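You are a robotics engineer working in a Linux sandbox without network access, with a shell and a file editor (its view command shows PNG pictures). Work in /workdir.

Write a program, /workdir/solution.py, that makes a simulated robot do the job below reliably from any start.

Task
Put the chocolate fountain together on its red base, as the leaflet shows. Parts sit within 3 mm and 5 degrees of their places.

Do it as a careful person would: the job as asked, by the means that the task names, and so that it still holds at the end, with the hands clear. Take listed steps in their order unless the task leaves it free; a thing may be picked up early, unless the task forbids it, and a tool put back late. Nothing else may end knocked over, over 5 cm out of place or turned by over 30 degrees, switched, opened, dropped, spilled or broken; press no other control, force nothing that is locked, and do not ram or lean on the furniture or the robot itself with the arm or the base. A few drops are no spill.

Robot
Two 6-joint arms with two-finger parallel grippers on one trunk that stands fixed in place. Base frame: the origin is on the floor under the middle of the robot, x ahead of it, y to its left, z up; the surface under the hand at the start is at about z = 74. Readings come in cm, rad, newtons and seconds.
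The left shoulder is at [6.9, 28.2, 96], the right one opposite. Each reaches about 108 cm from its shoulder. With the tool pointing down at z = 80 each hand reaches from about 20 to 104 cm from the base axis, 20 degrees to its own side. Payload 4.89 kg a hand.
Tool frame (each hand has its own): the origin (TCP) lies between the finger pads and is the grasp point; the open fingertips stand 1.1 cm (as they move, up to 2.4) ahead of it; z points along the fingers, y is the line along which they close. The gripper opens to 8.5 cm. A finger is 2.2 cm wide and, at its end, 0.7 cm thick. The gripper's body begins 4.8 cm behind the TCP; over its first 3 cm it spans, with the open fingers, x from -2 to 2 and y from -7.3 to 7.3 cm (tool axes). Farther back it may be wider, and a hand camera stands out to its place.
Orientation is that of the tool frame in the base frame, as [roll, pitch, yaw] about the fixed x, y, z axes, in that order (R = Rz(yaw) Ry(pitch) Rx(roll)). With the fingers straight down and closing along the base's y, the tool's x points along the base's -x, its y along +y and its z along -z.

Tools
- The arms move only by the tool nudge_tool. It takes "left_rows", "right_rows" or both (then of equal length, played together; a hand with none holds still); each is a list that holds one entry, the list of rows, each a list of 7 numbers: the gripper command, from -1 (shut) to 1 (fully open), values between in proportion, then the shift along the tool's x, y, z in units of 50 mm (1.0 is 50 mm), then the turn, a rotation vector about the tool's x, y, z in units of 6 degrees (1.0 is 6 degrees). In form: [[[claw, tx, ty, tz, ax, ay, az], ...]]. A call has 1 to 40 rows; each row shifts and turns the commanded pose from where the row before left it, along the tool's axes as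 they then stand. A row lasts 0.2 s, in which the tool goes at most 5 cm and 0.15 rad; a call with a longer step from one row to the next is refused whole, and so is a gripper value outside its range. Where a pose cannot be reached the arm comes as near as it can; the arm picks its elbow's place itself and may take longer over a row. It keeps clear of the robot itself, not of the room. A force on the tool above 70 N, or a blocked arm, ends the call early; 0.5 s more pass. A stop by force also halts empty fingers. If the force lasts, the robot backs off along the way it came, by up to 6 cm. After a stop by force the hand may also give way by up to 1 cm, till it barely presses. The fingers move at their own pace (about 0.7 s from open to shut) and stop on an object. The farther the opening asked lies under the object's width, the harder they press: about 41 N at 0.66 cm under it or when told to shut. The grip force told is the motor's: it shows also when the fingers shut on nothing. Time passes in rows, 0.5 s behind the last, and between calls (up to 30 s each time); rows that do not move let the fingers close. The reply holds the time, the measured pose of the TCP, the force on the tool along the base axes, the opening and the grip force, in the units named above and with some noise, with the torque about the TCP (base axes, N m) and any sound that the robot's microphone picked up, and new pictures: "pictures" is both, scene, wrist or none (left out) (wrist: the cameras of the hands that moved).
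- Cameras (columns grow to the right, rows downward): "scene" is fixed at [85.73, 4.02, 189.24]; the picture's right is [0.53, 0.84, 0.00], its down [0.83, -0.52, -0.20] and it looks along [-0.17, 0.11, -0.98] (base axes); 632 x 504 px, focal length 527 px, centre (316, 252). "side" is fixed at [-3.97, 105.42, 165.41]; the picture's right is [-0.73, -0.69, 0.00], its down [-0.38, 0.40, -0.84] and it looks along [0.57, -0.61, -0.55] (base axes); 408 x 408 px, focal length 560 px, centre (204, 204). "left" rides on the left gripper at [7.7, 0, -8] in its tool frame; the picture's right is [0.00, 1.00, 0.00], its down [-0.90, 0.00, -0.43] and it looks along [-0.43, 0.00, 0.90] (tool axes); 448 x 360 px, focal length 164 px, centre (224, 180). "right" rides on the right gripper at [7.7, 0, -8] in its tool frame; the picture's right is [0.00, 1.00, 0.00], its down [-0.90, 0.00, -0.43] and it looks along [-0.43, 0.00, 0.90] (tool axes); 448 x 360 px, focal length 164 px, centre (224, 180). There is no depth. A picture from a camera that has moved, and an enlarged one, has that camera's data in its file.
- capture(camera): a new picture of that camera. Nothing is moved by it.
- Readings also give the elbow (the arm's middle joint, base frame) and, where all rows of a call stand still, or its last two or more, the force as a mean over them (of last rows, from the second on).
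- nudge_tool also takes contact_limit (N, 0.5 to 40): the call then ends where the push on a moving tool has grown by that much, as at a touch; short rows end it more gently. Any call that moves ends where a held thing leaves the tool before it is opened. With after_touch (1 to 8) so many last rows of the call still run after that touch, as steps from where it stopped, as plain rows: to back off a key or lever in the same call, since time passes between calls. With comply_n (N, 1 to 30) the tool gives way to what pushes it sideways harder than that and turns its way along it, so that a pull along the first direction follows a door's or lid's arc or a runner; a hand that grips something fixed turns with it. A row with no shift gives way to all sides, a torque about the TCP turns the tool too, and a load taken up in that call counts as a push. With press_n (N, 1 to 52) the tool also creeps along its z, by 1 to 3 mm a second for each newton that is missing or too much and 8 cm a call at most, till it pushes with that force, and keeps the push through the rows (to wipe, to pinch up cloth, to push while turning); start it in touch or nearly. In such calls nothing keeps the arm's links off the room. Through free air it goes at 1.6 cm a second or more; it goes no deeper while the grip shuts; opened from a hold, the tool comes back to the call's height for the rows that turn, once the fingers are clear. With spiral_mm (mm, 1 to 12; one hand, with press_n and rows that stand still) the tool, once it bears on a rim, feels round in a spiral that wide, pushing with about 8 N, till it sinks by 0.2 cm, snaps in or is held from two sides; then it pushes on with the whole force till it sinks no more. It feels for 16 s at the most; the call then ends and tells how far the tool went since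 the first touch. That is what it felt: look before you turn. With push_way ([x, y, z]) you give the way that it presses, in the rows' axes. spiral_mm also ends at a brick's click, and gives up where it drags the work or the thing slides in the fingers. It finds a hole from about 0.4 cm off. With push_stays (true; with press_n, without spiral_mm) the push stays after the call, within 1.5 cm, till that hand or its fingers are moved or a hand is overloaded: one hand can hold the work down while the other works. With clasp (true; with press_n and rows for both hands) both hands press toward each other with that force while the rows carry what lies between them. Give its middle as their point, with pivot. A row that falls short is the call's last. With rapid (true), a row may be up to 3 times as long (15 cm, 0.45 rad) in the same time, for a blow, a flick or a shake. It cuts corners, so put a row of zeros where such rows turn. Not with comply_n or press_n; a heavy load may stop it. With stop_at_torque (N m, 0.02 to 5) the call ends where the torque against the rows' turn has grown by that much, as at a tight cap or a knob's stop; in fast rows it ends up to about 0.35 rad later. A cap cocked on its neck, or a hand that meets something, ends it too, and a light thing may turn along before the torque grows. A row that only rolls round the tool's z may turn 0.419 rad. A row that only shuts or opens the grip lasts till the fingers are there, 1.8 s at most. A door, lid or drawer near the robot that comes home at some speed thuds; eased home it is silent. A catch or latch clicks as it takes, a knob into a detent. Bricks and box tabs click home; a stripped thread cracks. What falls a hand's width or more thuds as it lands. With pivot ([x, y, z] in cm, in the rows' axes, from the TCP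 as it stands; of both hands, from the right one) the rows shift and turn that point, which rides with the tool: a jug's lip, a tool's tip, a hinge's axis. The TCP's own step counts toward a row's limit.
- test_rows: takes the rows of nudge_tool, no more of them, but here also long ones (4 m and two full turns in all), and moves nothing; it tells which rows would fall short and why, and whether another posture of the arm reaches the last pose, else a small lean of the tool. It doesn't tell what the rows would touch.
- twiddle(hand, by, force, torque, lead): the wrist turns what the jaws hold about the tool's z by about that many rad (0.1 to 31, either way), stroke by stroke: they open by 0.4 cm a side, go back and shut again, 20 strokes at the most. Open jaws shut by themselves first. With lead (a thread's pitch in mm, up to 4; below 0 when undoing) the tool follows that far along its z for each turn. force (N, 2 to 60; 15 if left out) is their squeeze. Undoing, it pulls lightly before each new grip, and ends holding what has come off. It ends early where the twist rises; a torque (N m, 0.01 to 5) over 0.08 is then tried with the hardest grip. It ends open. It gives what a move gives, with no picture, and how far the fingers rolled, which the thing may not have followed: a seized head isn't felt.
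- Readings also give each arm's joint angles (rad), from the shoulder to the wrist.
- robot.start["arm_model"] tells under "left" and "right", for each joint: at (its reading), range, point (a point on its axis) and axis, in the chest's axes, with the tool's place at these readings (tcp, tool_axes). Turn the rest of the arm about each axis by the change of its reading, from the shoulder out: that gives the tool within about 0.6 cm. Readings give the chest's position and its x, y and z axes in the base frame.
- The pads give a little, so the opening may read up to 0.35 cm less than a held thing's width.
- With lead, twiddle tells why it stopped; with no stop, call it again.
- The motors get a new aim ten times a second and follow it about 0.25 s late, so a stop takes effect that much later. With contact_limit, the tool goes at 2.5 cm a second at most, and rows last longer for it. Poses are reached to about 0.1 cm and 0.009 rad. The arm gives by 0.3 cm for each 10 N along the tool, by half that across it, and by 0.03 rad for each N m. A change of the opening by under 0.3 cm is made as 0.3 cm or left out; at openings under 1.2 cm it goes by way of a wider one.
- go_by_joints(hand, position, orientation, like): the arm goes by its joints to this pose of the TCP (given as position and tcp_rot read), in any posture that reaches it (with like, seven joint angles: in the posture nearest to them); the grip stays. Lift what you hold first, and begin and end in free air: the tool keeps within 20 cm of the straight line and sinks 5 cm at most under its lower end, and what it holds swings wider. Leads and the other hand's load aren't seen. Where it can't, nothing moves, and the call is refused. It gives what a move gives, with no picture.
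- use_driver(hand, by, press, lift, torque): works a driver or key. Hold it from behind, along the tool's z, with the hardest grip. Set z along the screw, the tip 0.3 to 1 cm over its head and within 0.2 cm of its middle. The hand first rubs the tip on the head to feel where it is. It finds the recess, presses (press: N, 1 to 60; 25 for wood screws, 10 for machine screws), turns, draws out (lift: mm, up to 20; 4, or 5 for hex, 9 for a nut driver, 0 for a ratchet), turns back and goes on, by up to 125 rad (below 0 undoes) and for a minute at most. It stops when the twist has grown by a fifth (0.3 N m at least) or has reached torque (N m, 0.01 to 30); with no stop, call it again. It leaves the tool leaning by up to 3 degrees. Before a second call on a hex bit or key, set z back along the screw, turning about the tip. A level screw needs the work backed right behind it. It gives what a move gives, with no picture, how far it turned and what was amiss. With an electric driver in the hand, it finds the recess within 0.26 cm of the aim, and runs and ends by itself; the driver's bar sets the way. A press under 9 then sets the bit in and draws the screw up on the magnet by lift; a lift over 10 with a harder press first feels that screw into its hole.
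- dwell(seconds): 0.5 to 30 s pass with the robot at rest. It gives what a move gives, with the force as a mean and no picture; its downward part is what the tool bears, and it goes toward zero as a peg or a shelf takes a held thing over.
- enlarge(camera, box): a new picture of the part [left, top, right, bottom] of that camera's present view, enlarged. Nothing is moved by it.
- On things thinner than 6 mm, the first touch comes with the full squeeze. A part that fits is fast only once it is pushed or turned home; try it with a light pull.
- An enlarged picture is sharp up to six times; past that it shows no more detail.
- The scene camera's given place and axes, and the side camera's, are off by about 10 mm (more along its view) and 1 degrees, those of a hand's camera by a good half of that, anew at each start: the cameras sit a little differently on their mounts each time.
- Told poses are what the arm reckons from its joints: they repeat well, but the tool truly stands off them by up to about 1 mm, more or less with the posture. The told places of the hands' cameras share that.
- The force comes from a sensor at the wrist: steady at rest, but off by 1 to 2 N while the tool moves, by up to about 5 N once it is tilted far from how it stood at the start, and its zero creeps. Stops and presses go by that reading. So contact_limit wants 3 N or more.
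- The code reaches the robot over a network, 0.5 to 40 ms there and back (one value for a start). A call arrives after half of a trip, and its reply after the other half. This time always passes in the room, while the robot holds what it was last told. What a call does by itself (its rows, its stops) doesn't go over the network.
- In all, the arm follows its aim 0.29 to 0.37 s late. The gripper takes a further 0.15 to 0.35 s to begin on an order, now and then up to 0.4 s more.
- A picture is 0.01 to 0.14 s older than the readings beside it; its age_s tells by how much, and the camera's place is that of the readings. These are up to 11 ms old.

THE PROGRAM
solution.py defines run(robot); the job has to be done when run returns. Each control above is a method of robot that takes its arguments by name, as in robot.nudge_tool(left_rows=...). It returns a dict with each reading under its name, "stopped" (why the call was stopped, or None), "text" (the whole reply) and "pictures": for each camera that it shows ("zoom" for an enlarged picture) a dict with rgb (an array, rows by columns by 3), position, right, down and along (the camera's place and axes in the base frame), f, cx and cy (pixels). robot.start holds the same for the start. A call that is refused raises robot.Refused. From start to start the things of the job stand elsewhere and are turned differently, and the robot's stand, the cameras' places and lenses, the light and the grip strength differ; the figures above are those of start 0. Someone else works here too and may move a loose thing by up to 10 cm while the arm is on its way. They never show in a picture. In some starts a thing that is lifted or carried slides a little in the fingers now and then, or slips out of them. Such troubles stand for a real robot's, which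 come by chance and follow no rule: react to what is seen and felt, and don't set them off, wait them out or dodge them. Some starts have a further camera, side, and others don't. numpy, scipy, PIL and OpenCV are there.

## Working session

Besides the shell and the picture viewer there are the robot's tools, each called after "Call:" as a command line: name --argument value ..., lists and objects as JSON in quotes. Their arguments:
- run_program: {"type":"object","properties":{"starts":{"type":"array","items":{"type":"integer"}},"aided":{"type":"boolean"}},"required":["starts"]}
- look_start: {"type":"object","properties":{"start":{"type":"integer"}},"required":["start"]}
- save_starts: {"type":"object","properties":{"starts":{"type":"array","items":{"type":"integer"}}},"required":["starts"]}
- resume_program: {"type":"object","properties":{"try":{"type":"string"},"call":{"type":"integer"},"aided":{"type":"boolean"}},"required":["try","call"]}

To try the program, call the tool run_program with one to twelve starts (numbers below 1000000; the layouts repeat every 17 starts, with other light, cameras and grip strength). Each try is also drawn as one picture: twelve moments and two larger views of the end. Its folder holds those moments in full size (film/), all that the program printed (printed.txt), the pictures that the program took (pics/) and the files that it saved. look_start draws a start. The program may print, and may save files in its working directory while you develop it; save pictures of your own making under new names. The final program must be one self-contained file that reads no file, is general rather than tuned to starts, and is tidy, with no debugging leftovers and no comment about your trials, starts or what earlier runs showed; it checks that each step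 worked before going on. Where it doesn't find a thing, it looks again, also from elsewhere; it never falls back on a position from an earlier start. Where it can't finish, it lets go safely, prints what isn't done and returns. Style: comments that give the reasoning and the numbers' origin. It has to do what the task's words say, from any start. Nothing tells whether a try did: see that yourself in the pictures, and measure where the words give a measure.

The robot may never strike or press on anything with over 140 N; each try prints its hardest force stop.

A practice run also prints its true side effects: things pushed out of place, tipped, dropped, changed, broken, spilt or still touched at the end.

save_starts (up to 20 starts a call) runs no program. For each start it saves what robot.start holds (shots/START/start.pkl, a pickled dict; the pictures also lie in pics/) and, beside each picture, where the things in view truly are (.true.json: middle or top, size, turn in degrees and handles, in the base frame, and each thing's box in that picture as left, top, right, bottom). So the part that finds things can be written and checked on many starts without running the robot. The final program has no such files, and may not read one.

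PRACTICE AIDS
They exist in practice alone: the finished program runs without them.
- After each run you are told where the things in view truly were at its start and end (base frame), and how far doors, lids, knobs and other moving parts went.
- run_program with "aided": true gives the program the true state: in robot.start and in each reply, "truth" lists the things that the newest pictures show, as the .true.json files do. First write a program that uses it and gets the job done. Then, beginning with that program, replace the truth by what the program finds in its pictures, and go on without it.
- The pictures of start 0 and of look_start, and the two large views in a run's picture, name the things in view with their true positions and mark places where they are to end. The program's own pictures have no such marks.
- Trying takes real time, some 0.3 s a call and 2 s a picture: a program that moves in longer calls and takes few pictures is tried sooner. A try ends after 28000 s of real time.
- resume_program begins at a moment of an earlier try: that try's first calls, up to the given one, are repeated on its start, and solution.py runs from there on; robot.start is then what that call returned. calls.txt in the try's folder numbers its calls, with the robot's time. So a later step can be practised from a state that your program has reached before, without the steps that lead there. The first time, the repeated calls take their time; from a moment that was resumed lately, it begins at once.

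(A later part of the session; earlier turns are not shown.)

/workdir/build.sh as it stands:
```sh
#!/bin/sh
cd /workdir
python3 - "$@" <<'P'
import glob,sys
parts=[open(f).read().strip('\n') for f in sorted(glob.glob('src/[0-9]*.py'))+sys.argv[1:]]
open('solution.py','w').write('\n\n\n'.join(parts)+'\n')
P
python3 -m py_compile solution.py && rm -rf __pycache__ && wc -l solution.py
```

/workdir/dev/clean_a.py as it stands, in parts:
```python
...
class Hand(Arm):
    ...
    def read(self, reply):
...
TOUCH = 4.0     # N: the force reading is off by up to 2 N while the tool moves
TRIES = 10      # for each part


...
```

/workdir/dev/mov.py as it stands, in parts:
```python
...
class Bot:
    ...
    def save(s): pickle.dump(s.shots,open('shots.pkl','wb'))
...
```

View /tmp/basin307.png

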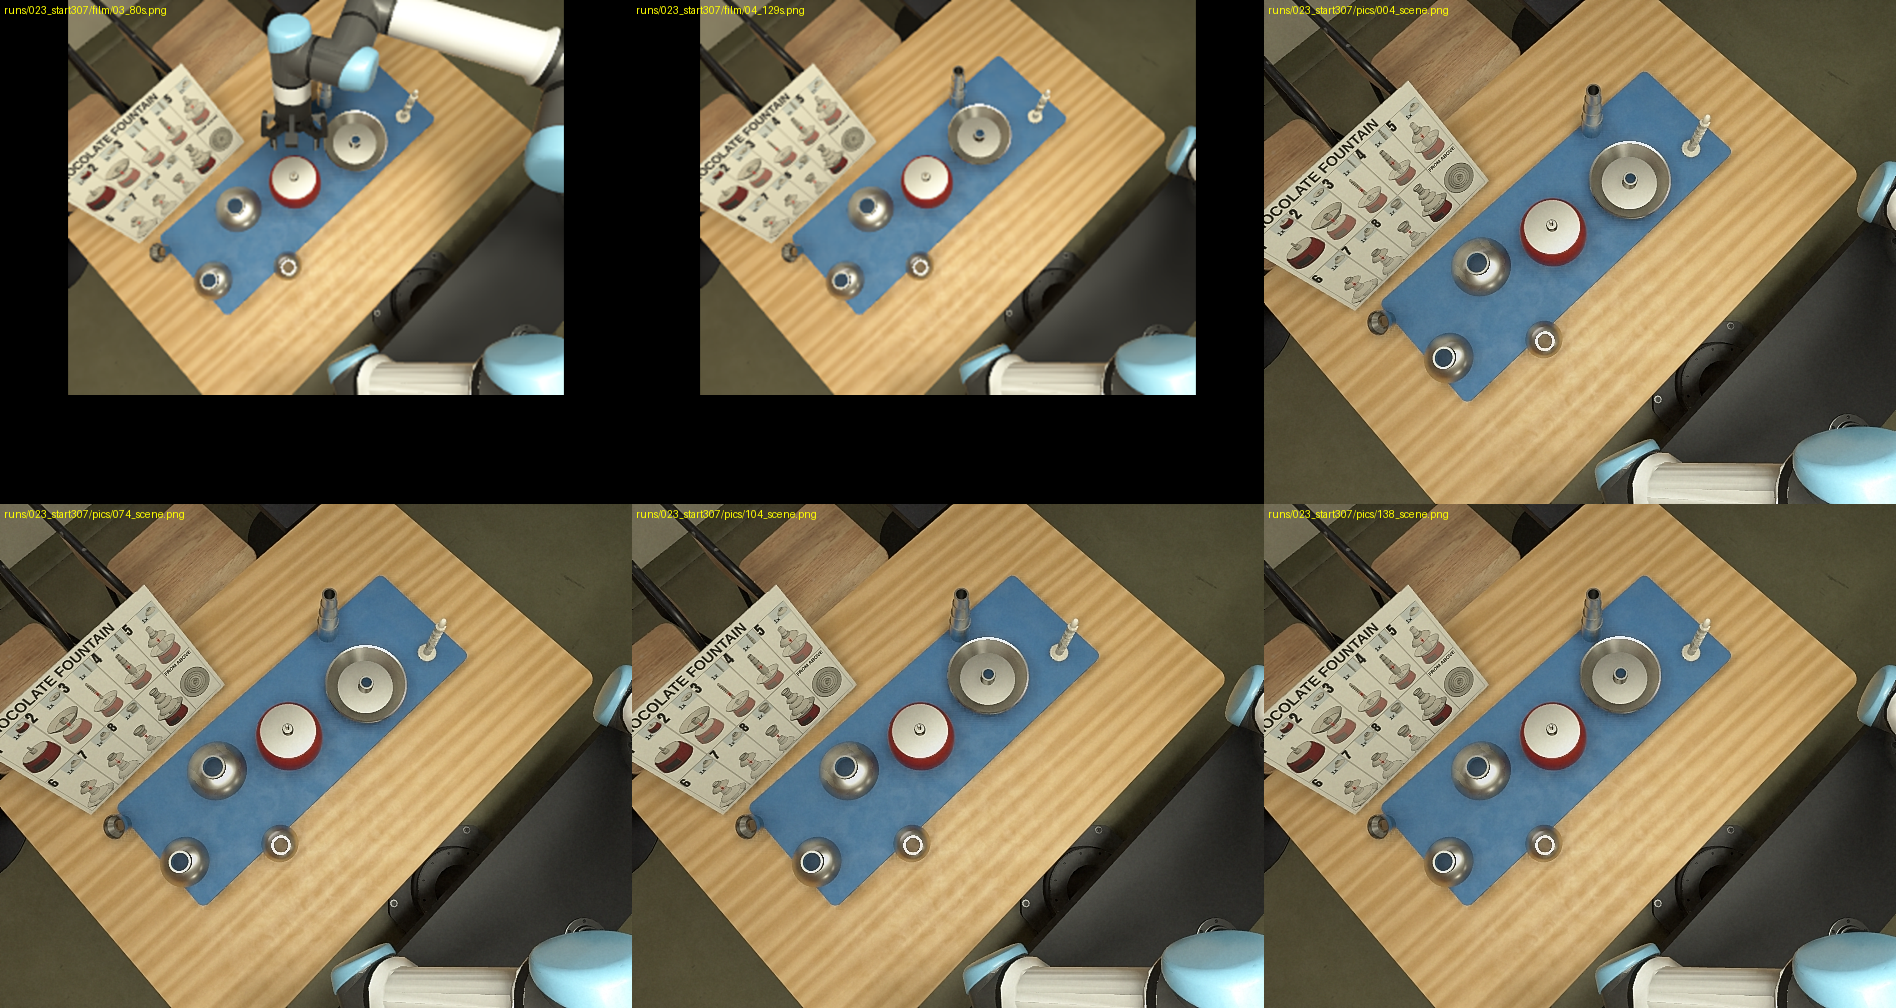

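```bash
cd /workdir && python3 - <<'P'
f='src/70_job.py'
s=open(f).read()
old="TRIES = 10      # for each part\n"
new="TRIES = 18      # for each part: room for six falls, as an overturned part takes up to three grips\n"
assert s.count(old)==1
open(f,'w').write(s.replace(old,new))
P
./build.sh && diff dev/clean_a.py solution.py; cp solution.py dev/clean_b.py; md5sum solution.py
```

```text
1997 solution.py
1703c1703
< TRIES = 10      # for each part
---
> TRIES = 18      # for each part: room for six falls, as an overturned part takes up to three grips
e42f84accb4f0c53655c9465718b52ed  solution.py
```

Call:
run_program --starts '[312,313,314,315,316,317,318,319,320,321,322,323]'

```text
start 312: the program ran to its end; ended at 528 s after 357 calls; force stops 0; side effects: none; picture: runs/024_start312/film.png
truly, at the start (base frame, cm): fountain base middle [68.3, 0.5, 80.5], turned -179.0 degrees; fountain basin middle [63.5, -21.5, 76.6], turned -90.0 degrees; spiral auger middle [54.0, -35.0, 83.4], turned -90.0 degrees; fountain column middle [61.7, -37.4, 83.8], turned -139.0 degrees; large fountain tier middle [67.0, 20.0, 77.2], turned -90.0 degrees; medium fountain tier middle [55.5, 33.5, 77.0], turned -90.0 degrees; small fountain tier middle [47.4, 21.8, 76.8], turned 105.0 degrees; fountain crown middle [66.4, 41.0, 76.7], turned -62.0 degrees; fountain leaflet middle [87.8, 30.2, 87.3], turned -90.0 degrees; blue fountain board middle [61.5, 0.0, 75.8], turned -90.0 degrees
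truly, at the end (base frame, cm): fountain base middle [68.3, 0.5, 80.5], turned -179.0 degrees; fountain basin middle [68.3, 0.5, 83.6], turned -180.0 degrees; spiral auger middle [68.3, 0.5, 91.6], turned -62.0 degrees; fountain column middle [68.3, 0.5, 91.2], turned -105.0 degrees; large fountain tier middle [68.4, 0.5, 88.2], turned -75.0 degrees; medium fountain tier middle [68.4, 0.6, 92.6], turned -105.0 degrees; small fountain tier middle [68.4, 0.6, 96.7], turned 104.0 degrees; fountain crown middle [68.3, 0.5, 100.6], turned 20.0 degrees
Setback: the auger slipped out of the fingers.
Setback: the crown slipped out of the fingers.
The fountain is put together.

start 313: the program ran to its end; ended at 460 s after 308 calls; force stops 0; side effects: none; picture: runs/024_start313/film.png
truly, at the start (base frame, cm): fountain base middle [78.0, 3.9, 80.5], turned -15.0 degrees; fountain basin middle [75.0, -16.1, 76.6], turned -92.0 degrees; spiral auger middle [65.0, -29.2, 83.4], turned -92.0 degrees; fountain column middle [74.1, -32.3, 83.8], turned -155.0 degrees; large fountain tier middle [77.9, 22.5, 77.2], turned -94.0 degrees; medium fountain tier middle [71.4, 44.2, 77.0], turned -26.0 degrees; small fountain tier middle [56.4, 28.9, 76.4], turned 165.0 degrees; fountain crown middle [84.7, 43.5, 76.7], turned -75.0 degrees; blue fountain board middle [73.7, 5.5, 75.8], turned -92.0 degrees
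truly, at the end (base frame, cm): fountain base middle [78.0, 3.9, 80.5], turned -15.0 degrees; fountain basin middle [78.0, 4.0, 83.6], turned -139.0 degrees; spiral auger middle [78.0, 3.9, 91.6], turned -120.0 degrees; fountain column middle [78.0, 4.0, 91.2], turned -140.0 degrees; large fountain tier middle [78.0, 4.0, 88.2], turned -79.0 degrees; medium fountain tier middle [78.1, 4.0, 92.6], turned -40.0 degrees; small fountain tier middle [78.0, 4.0, 96.7], turned -120.0 degrees; fountain crown middle [78.0, 4.1, 100.6], turned -90.0 degrees
Setback: the right hand does not see the basin.
The fountain is put together.

start 314: the program ran to its end; ended at 596 s after 403 calls; force stops 0; side effects: none; picture: runs/024_start314/film.png
truly, at the start (base frame, cm): fountain base middle [65.4, -2.8, 80.5], turned 180.0 degrees; fountain basin middle [72.3, -24.4, 76.6], turned 119.0 degrees; spiral auger middle [54.0, -35.0, 83.4], turned -90.0 degrees; fountain column middle [56.7, -41.8, 83.8], turned -25.0 degrees; large fountain tier middle [67.0, 20.0, 77.2], turned -90.0 degrees; medium fountain tier middle [55.5, 33.5, 77.0], turned -90.0 degrees; small fountain tier middle [42.6, -12.4, 76.4], turned -54.0 degrees; fountain crown middle [69.3, 44.0, 76.2], turned 87.0 degrees; blue fountain board middle [61.5, 0.0, 75.8], turned -90.0 degrees
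truly, at the end (base frame, cm): fountain base middle [65.4, -2.8, 80.5], turned 180.0 degrees; fountain basin middle [65.4, -2.8, 83.6], turned 134.0 degrees; spiral auger middle [65.4, -2.8, 91.6], turned -56.0 degrees; fountain column middle [65.5, -2.8, 91.2], turned -48.0 degrees; large fountain tier middle [65.5, -2.8, 88.2], turned -90.0 degrees; medium fountain tier middle [65.5, -2.8, 92.6], turned -105.0 degrees; small fountain tier middle [65.5, -2.8, 96.7], turned -112.0 degrees; fountain crown middle [65.4, -2.8, 100.6], turned -177.0 degrees
Setback: the column slipped out of the fingers.
Setback: the column slipped out of the fingers.
Setback: the crown slipped out of the fingers.
The fountain is put together.

start 315: the program ran to its end; ended at 427 s after 278 calls; force stops 0; side effects: none; picture: runs/024_start315/film.png
truly, at the start (base frame, cm): fountain base middle [74.6, 14.8, 80.5], turned -5.0 degrees; fountain basin middle [71.8, -4.1, 76.6], turned 92.0 degrees; spiral auger middle [68.2, -18.5, 83.4], turned -90.0 degrees; fountain column middle [89.0, 7.2, 83.8], turned 81.0 degrees; large fountain tier middle [76.7, 35.0, 77.2], turned 116.0 degrees; medium fountain tier middle [73.9, 53.1, 77.0], turned -133.0 degrees; small fountain tier middle [58.7, 33.1, 76.5], turned 159.0 degrees; fountain crown middle [86.4, 56.4, 76.7], turned -75.0 degrees
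truly, at the end (base frame, cm): fountain base middle [74.6, 14.8, 80.5], turned -5.0 degrees; fountain basin middle [74.5, 14.8, 83.6], turned 106.0 degrees; spiral auger middle [74.6, 14.8, 91.6], turned -69.0 degrees; fountain column middle [74.6, 14.7, 91.2], turned 80.0 degrees; large fountain tier middle [74.6, 14.7, 88.2], turned 101.0 degrees; medium fountain tier middle [74.6, 14.8, 92.6], turned -163.0 degrees; small fountain tier middle [74.6, 14.7, 96.7], turned 144.0 degrees; fountain crown middle [74.6, 14.7, 100.6], turned -107.0 degrees
The fountain is put together.

start 316: the program ran to its end; ended at 440 s after 283 calls; force stops 0; side effects: none; picture: runs/024_start316/film.png
truly, at the start (base frame, cm): fountain base middle [68.6, 9.8, 80.5], turned -82.0 degrees; fountain basin middle [64.9, -11.6, 76.6], turned 7.0 degrees; spiral auger middle [59.0, -25.0, 83.4], turned -90.0 degrees; fountain column middle [80.3, -21.8, 83.8], turned -93.0 degrees; large fountain tier middle [72.4, 28.3, 77.2], turned 80.0 degrees; medium fountain tier middle [60.5, 43.5, 77.0], turned -90.0 degrees; small fountain tier middle [48.7, 28.5, 76.4], turned -142.0 degrees; fountain crown middle [74.5, 45.0, 76.7], turned -90.0 degrees; blue fountain board middle [66.5, 10.0, 75.8], turned -90.0 degrees; fountain leaflet middle [92.8, 40.9, 87.3], turned -90.0 degrees
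truly, at the end (base frame, cm): fountain base middle [68.6, 9.8, 80.5], turned -81.0 degrees; fountain basin middle [68.6, 9.8, 83.6], turned -97.0 degrees; spiral auger middle [68.6, 9.8, 91.6], turned -58.0 degrees; fountain column middle [68.5, 9.8, 91.2], turned -33.0 degrees; large fountain tier middle [68.4, 9.8, 88.2], turned 65.0 degrees; medium fountain tier middle [68.5, 9.8, 92.6], turned -104.0 degrees; small fountain tier middle [68.6, 9.8, 96.7], turned -82.0 degrees; fountain crown middle [68.6, 9.8, 100.6], turned -119.0 degrees
The fountain is put together.

start 317: the program ran to its end; ended at 618 s after 406 calls; force stops 0; side effects: none; picture: runs/024_start317/film.png
truly, at the start (base frame, cm): fountain base middle [70.8, 12.7, 80.5], turned -173.0 degrees; fountain basin middle [68.5, -6.5, 76.6], turned -90.0 degrees; spiral auger middle [59.0, -20.0, 83.4], turned -90.0 degrees; fountain column middle [96.5, -7.5, 76.2], turned 72.0 degrees; large fountain tier middle [72.0, 35.0, 77.2], turned -90.0 degrees; medium fountain tier middle [60.5, 48.5, 77.0], turned -90.0 degrees; small fountain tier middle [55.0, 26.1, 76.8], turned -108.0 degrees; fountain crown middle [75.3, 53.0, 76.7], turned 51.0 degrees; fountain leaflet middle [93.0, 44.0, 87.3], turned -90.0 degrees; blue fountain board middle [66.5, 15.0, 75.8], turned -90.0 degrees
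truly, at the end (base frame, cm): fountain base middle [70.8, 12.7, 80.5], turned -173.0 degrees; fountain basin middle [70.8, 12.7, 83.6], turned -53.0 degrees; spiral auger middle [70.8, 12.7, 91.6], turned -68.0 degrees; fountain column middle [70.8, 12.8, 91.2], turned -153.0 degrees; large fountain tier middle [70.8, 12.9, 88.2], turned -93.0 degrees; medium fountain tier middle [70.7, 12.8, 92.6], turned -121.0 degrees; small fountain tier middle [70.8, 12.7, 96.7], turned -107.0 degrees; fountain crown middle [70.8, 12.8, 100.6], turned -14.0 degrees
Setback: the basin slipped out of the fingers.
Setback: the crown slipped out of the fingers.
Setback: the crown slipped out of the fingers.
The fountain is put together.

start 318: the program ran to its end; ended at 473 s after 314 calls; force stops 0; side effects: none; picture: runs/024_start318/film.png
truly, at the start (base frame, cm): fountain base middle [84.0, 1.4, 80.5], turned -86.0 degrees; fountain basin middle [73.4, -20.7, 76.6], turned 166.0 degrees; spiral auger middle [69.0, -35.0, 83.4], turned -90.0 degrees; fountain column middle [90.0, -37.3, 83.8], turned -123.0 degrees; large fountain tier middle [82.0, 20.0, 77.2], turned -90.0 degrees; medium fountain tier middle [73.1, 37.5, 77.0], turned -83.0 degrees; small fountain tier middle [60.4, 18.3, 76.7], turned 18.0 degrees; fountain crown middle [88.4, 38.0, 76.7], turned -161.0 degrees; blue fountain board middle [76.5, 0.0, 75.8], turned -90.0 degrees
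truly, at the end (base frame, cm): fountain base middle [84.0, 1.4, 80.5], turned -86.0 degrees; fountain basin middle [84.0, 1.4, 83.6], turned -134.0 degrees; spiral auger middle [84.0, 1.4, 91.6], turned -30.0 degrees; fountain column middle [84.0, 1.3, 91.2], turned -84.0 degrees; large fountain tier middle [84.0, 1.3, 88.2], turned -75.0 degrees; medium fountain tier middle [84.0, 1.3, 92.6], turned -83.0 degrees; small fountain tier middle [84.0, 1.4, 96.7], turned 108.0 degrees; fountain crown middle [83.9, 1.4, 100.6], turned -177.0 degrees
Setback: the column slipped out of the fingers.
The fountain is put together.

start 319: the program ran to its end; ended at 439 s after 278 calls; force stops 0; side effects: none; picture: runs/024_start319/film.png
truly, at the start (base frame, cm): fountain base middle [72.2, 4.0, 80.5], turned 87.0 degrees; fountain basin middle [78.5, -16.5, 76.6], turned -90.0 degrees; spiral auger middle [69.0, -30.0, 83.4], turned -90.0 degrees; fountain column middle [83.1, -34.6, 83.8], turned 97.0 degrees; large fountain tier middle [82.0, 25.0, 77.2], turned -90.0 degrees; medium fountain tier middle [70.5, 38.5, 77.0], turned -90.0 degrees; small fountain tier middle [65.0, 19.3, 76.8], turned -68.0 degrees; fountain crown middle [80.4, 44.7, 76.7], turned 5.0 degrees; blue fountain board middle [76.5, 5.0, 75.8], turned -90.0 degrees
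truly, at the end (base frame, cm): fountain base middle [72.2, 4.0, 80.5], turned 87.0 degrees; fountain basin middle [72.3, 4.0, 83.6], turned -60.0 degrees; spiral auger middle [72.2, 4.0, 91.6], turned -64.0 degrees; fountain column middle [72.3, 4.0, 91.2], turned 68.0 degrees; large fountain tier middle [72.3, 4.0, 88.2], turned -105.0 degrees; medium fountain tier middle [72.3, 4.1, 92.6], turned -105.0 degrees; small fountain tier middle [72.3, 4.0, 96.7], turned -69.0 degrees; fountain crown middle [72.3, 4.1, 100.6], turned -10.0 degrees
The fountain is put together.

start 320: the program ran to its end; ended at 475 s after 318 calls; force stops 0; side effects: none; picture: runs/024_start320/film.png
truly, at the start (base frame, cm): fountain base middle [69.8, 11.1, 80.5], turned 9.0 degrees; fountain basin middle [70.8, -10.0, 76.6], turned -5.0 degrees; spiral auger middle [59.0, -25.0, 83.4], turned -90.0 degrees; fountain column middle [78.4, -44.8, 76.3], turned 176.0 degrees; large fountain tier middle [72.0, 30.0, 77.2], turned -90.0 degrees; medium fountain tier middle [61.5, 47.0, 77.0], turned -32.0 degrees; small fountain tier middle [53.0, 27.4, 76.8], turned 167.0 degrees; fountain crown middle [77.9, 42.0, 76.7], turned -119.0 degrees; blue fountain board middle [66.5, 10.0, 75.8], turned -90.0 degrees
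truly, at the end (base frame, cm): fountain base middle [69.8, 11.1, 80.5], turned 9.0 degrees; fountain basin middle [69.9, 11.0, 83.6], turned 10.0 degrees; spiral auger middle [69.8, 11.1, 91.6], turned -62.0 degrees; fountain column middle [69.8, 11.1, 91.2], turned 31.0 degrees; large fountain tier middle [69.8, 11.0, 88.2], turned -90.0 degrees; medium fountain tier middle [69.8, 11.1, 92.6], turned -92.0 degrees; small fountain tier middle [69.8, 11.1, 96.7], turned 141.0 degrees; fountain crown middle [69.8, 11.1, 100.6], turned -149.0 degrees
Setback: the medium tier slipped out of the fingers.
The fountain is put together.

start 321: the program ran to its end; ended at 674 s after 420 calls; force stops 0; side effects: none; picture: runs/024_start321/film.png
truly, at the start (base frame, cm): fountain base middle [69.9, 12.6, 80.5], turned -116.0 degrees; fountain basin middle [67.9, -10.5, 76.6], turned -91.0 degrees; spiral auger middle [58.1, -23.9, 83.4], turned -91.0 degrees; fountain column middle [95.3, -23.0, 76.2], turned 89.0 degrees; large fountain tier middle [72.0, 30.9, 77.2], turned -91.0 degrees; medium fountain tier middle [60.7, 44.6, 77.0], turned -91.0 degrees; small fountain tier middle [55.1, 30.1, 76.8], turned -178.0 degrees; fountain crown middle [72.6, 46.0, 76.7], turned -56.0 degrees; blue fountain board middle [66.2, 11.0, 75.8], turned -91.0 degrees
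truly, at the end (base frame, cm): fountain base middle [69.9, 12.6, 80.5], turned -116.0 degrees; fountain basin middle [69.9, 12.6, 83.6], turned -66.0 degrees; spiral auger middle [70.0, 12.6, 91.6], turned 20.0 degrees; fountain column middle [69.9, 12.6, 91.2], turned 135.0 degrees; large fountain tier middle [69.9, 12.6, 88.2], turned -91.0 degrees; medium fountain tier middle [69.9, 12.6, 92.6], turned -121.0 degrees; small fountain tier middle [70.0, 12.6, 96.7], turned 165.0 degrees; fountain crown middle [70.0, 12.6, 100.6], turned -71.0 degrees
Setback: the basin slipped out of the fingers.
Setback: the auger slipped out of the fingers.
Setback: the auger slipped out of the fingers.
The fountain is put together.

start 322: the program ran to its end; ended at 454 s after 290 calls; force stops 0; side effects: none; picture: runs/024_start322/film.png
truly, at the start (base frame, cm): fountain base middle [76.5, 10.0, 80.5], turned -90.0 degrees; fountain basin middle [78.5, -11.5, 76.6], turned -90.0 degrees; spiral auger middle [69.0, -25.0, 83.4], turned -90.0 degrees; fountain column middle [86.1, -25.8, 83.8], turned -7.0 degrees; large fountain tier middle [82.4, 25.9, 77.2], turned -90.0 degrees; medium fountain tier middle [70.5, 43.5, 77.0], turned -90.0 degrees; small fountain tier middle [57.7, 24.8, 76.4], turned 110.0 degrees; fountain crown middle [81.1, 47.8, 76.7], turned 162.0 degrees; blue fountain board middle [76.5, 10.0, 75.8], turned -90.0 degrees
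truly, at the end (base frame, cm): fountain base middle [76.5, 10.0, 80.5], turned -90.0 degrees; fountain basin middle [76.5, 10.0, 83.6], turned -75.0 degrees; spiral auger middle [76.5, 10.0, 91.6], turned -65.0 degrees; fountain column middle [76.5, 10.0, 91.2], turned 23.0 degrees; large fountain tier middle [76.5, 10.0, 88.2], turned -90.0 degrees; medium fountain tier middle [76.5, 10.0, 92.6], turned -120.0 degrees; small fountain tier middle [76.5, 10.0, 96.7], turned -177.0 degrees; fountain crown middle [76.5, 10.0, 100.6], turned 149.0 degrees
The fountain is put together.

start 323: the program ran to its end; ended at 495 s after 316 calls; force stops 0; side effects: none; picture: runs/024_start323/film.png
truly, at the start (base frame, cm): fountain base middle [71.5, 10.0, 80.5], turned -90.0 degrees; fountain basin middle [73.5, -11.5, 76.6], turned -90.0 degrees; spiral auger middle [64.0, -25.0, 83.4], turned -90.0 degrees; fountain column middle [79.5, -28.5, 83.8], turned 165.0 degrees; large fountain tier middle [77.0, 30.0, 77.2], turned -90.0 degrees; medium fountain tier middle [65.5, 43.5, 77.0], turned -90.0 degrees; small fountain tier middle [56.0, 26.4, 76.8], turned -171.0 degrees; fountain crown middle [78.5, 51.7, 76.7], turned -131.0 degrees
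truly, at the end (base frame, cm): fountain base middle [71.5, 10.0, 80.5], turned -90.0 degrees; fountain basin middle [71.5, 10.0, 83.6], turned -76.0 degrees; spiral auger middle [71.5, 9.9, 91.6], turned -59.0 degrees; fountain column middle [71.5, 10.0, 91.2], turned -165.0 degrees; large fountain tier middle [71.5, 9.8, 88.2], turned -105.0 degrees; medium fountain tier middle [71.5, 9.9, 92.6], turned -105.0 degrees; small fountain tier middle [71.5, 9.9, 96.7], turned -107.0 degrees; fountain crown middle [71.5, 10.0, 100.6], turned -149.0 degrees
Setback: the basin slipped out of the fingers.
The fountain is put together.
```

```bash
cd /workdir && md5sum solution.py runs/024_start312/solution.py && grep -c slipped runs/024_start*/printed.txt | tr '\n' ' ' && python3 - <<'P'
from PIL import Image, ImageDraw
import glob
S=Image.new('RGB',(4*440,4*352))
def put(i,f,t):
    im=Image.open(f).convert('RGB'); im.thumbnail((440,352)); ImageDraw.Draw(im).text((4,4),t,fill=(255,255,0)); S.paste(im,((i%4)*440,(i//4)*352))
for i,d in enumerate(sorted(glob.glob('runs/024_start*'))):
    put(i,sorted(glob.glob(d+'/film/*.png'))[-1],d[-3:]+' end')
for i,f in enumerate(sorted(glob.glob('runs/024_start313/pics/*scene.png'))[1:4]):
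    put(12+i,f,'313 '+f[-13:])
S.save('/tmp/ends.png')
P
```

```text
e42f84accb4f0c53655c9465718b52ed  solution.py
e42f84accb4f0c53655c9465718b52ed  runs/024_start312/solution.py
runs/024_start312/printed.txt:2 runs/024_start313/printed.txt:0 runs/024_start314/printed.txt:3 runs/024_start315/printed.txt:0 runs/024_start316/printed.txt:0 runs/024_start317/printed.txt:3 runs/024_start318/printed.txt:1 runs/024_start319/printed.txt:0 runs/024_start320/printed.txt:1 runs/024_start321/printed.txt:3 runs/024_start322/printed.txt:0 runs/024_start323/printed.txt:1 
```

View /tmp/ends.png

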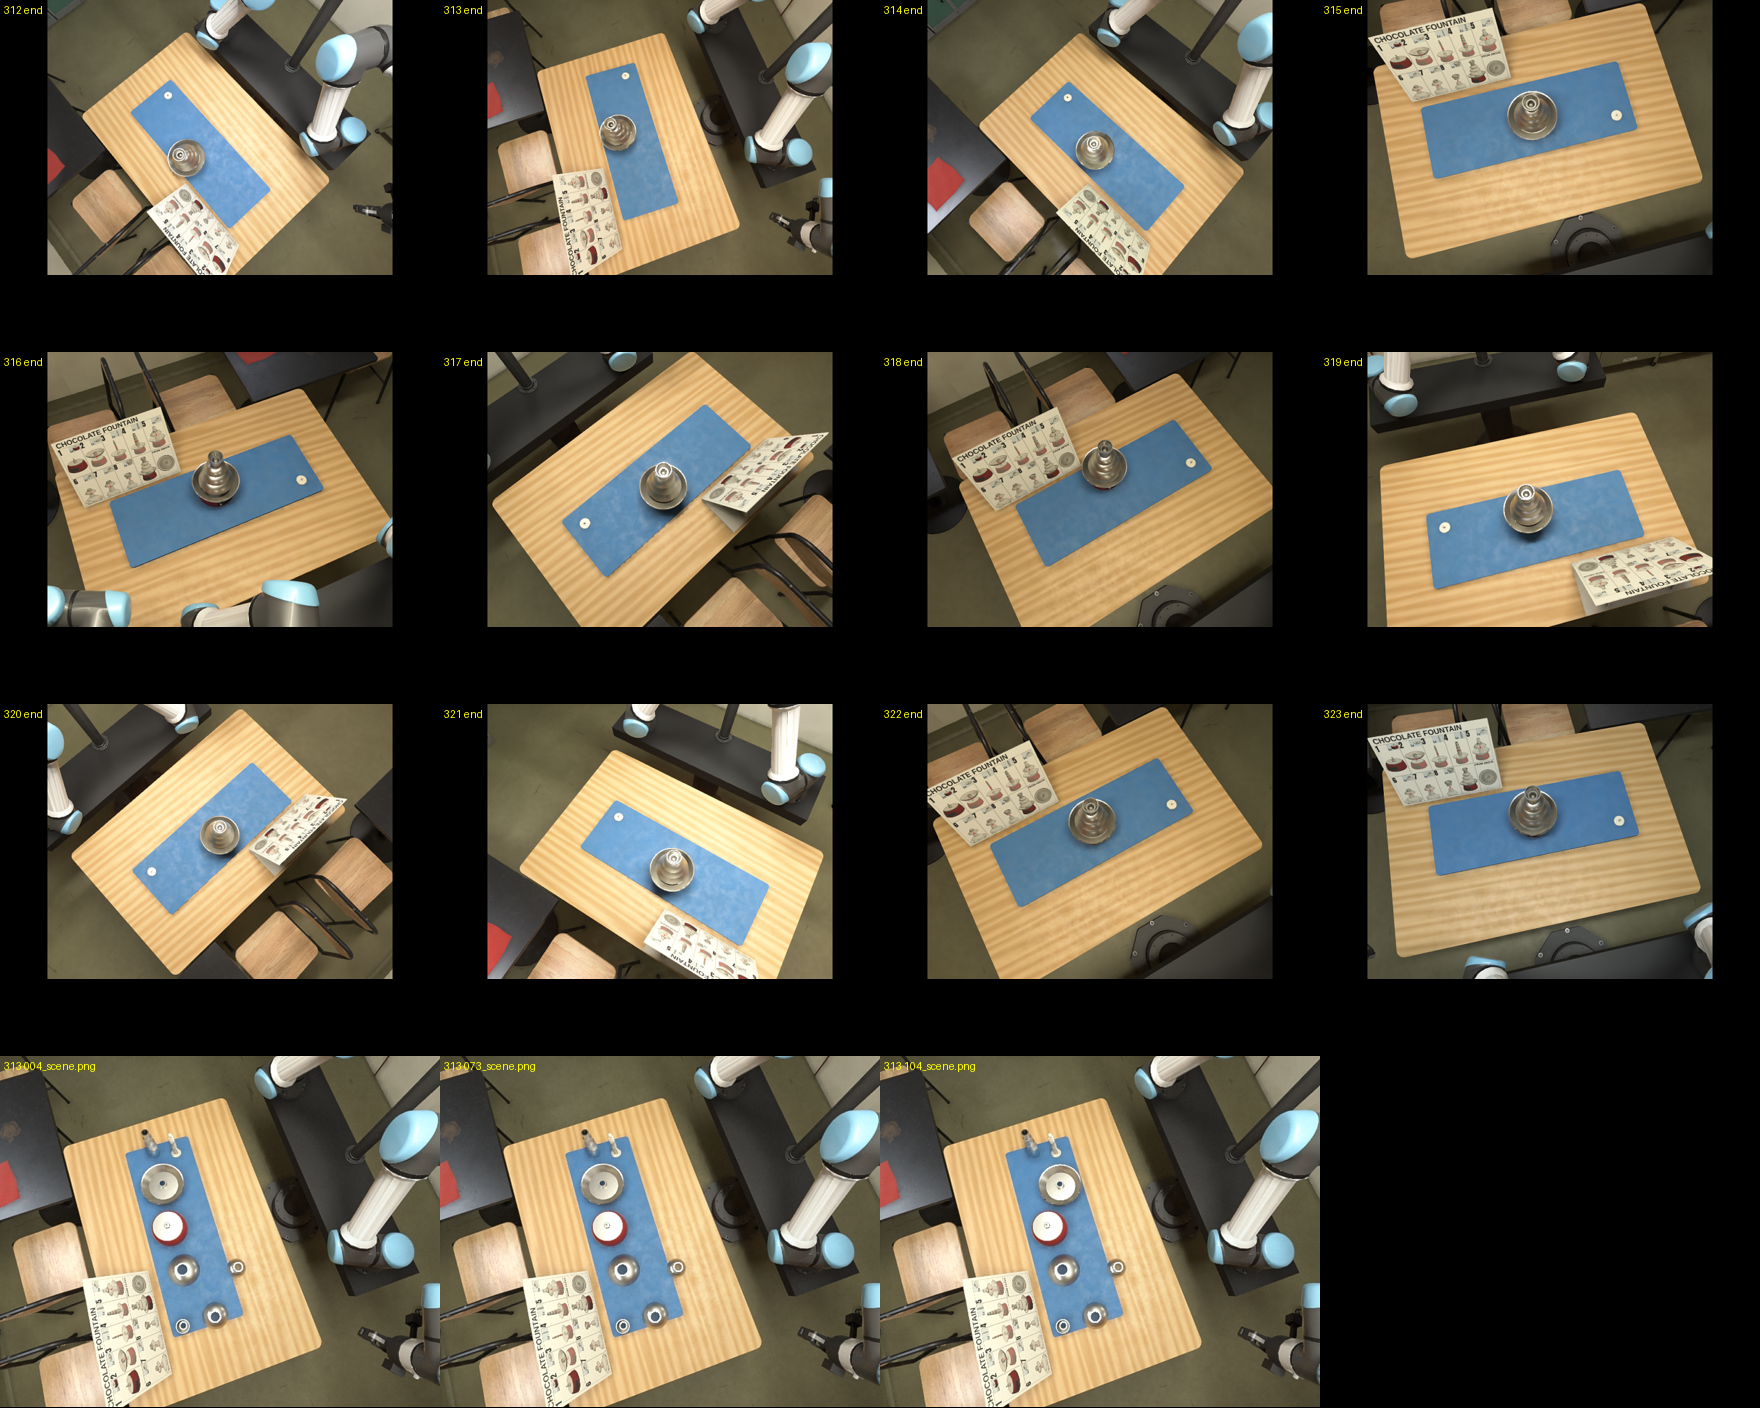

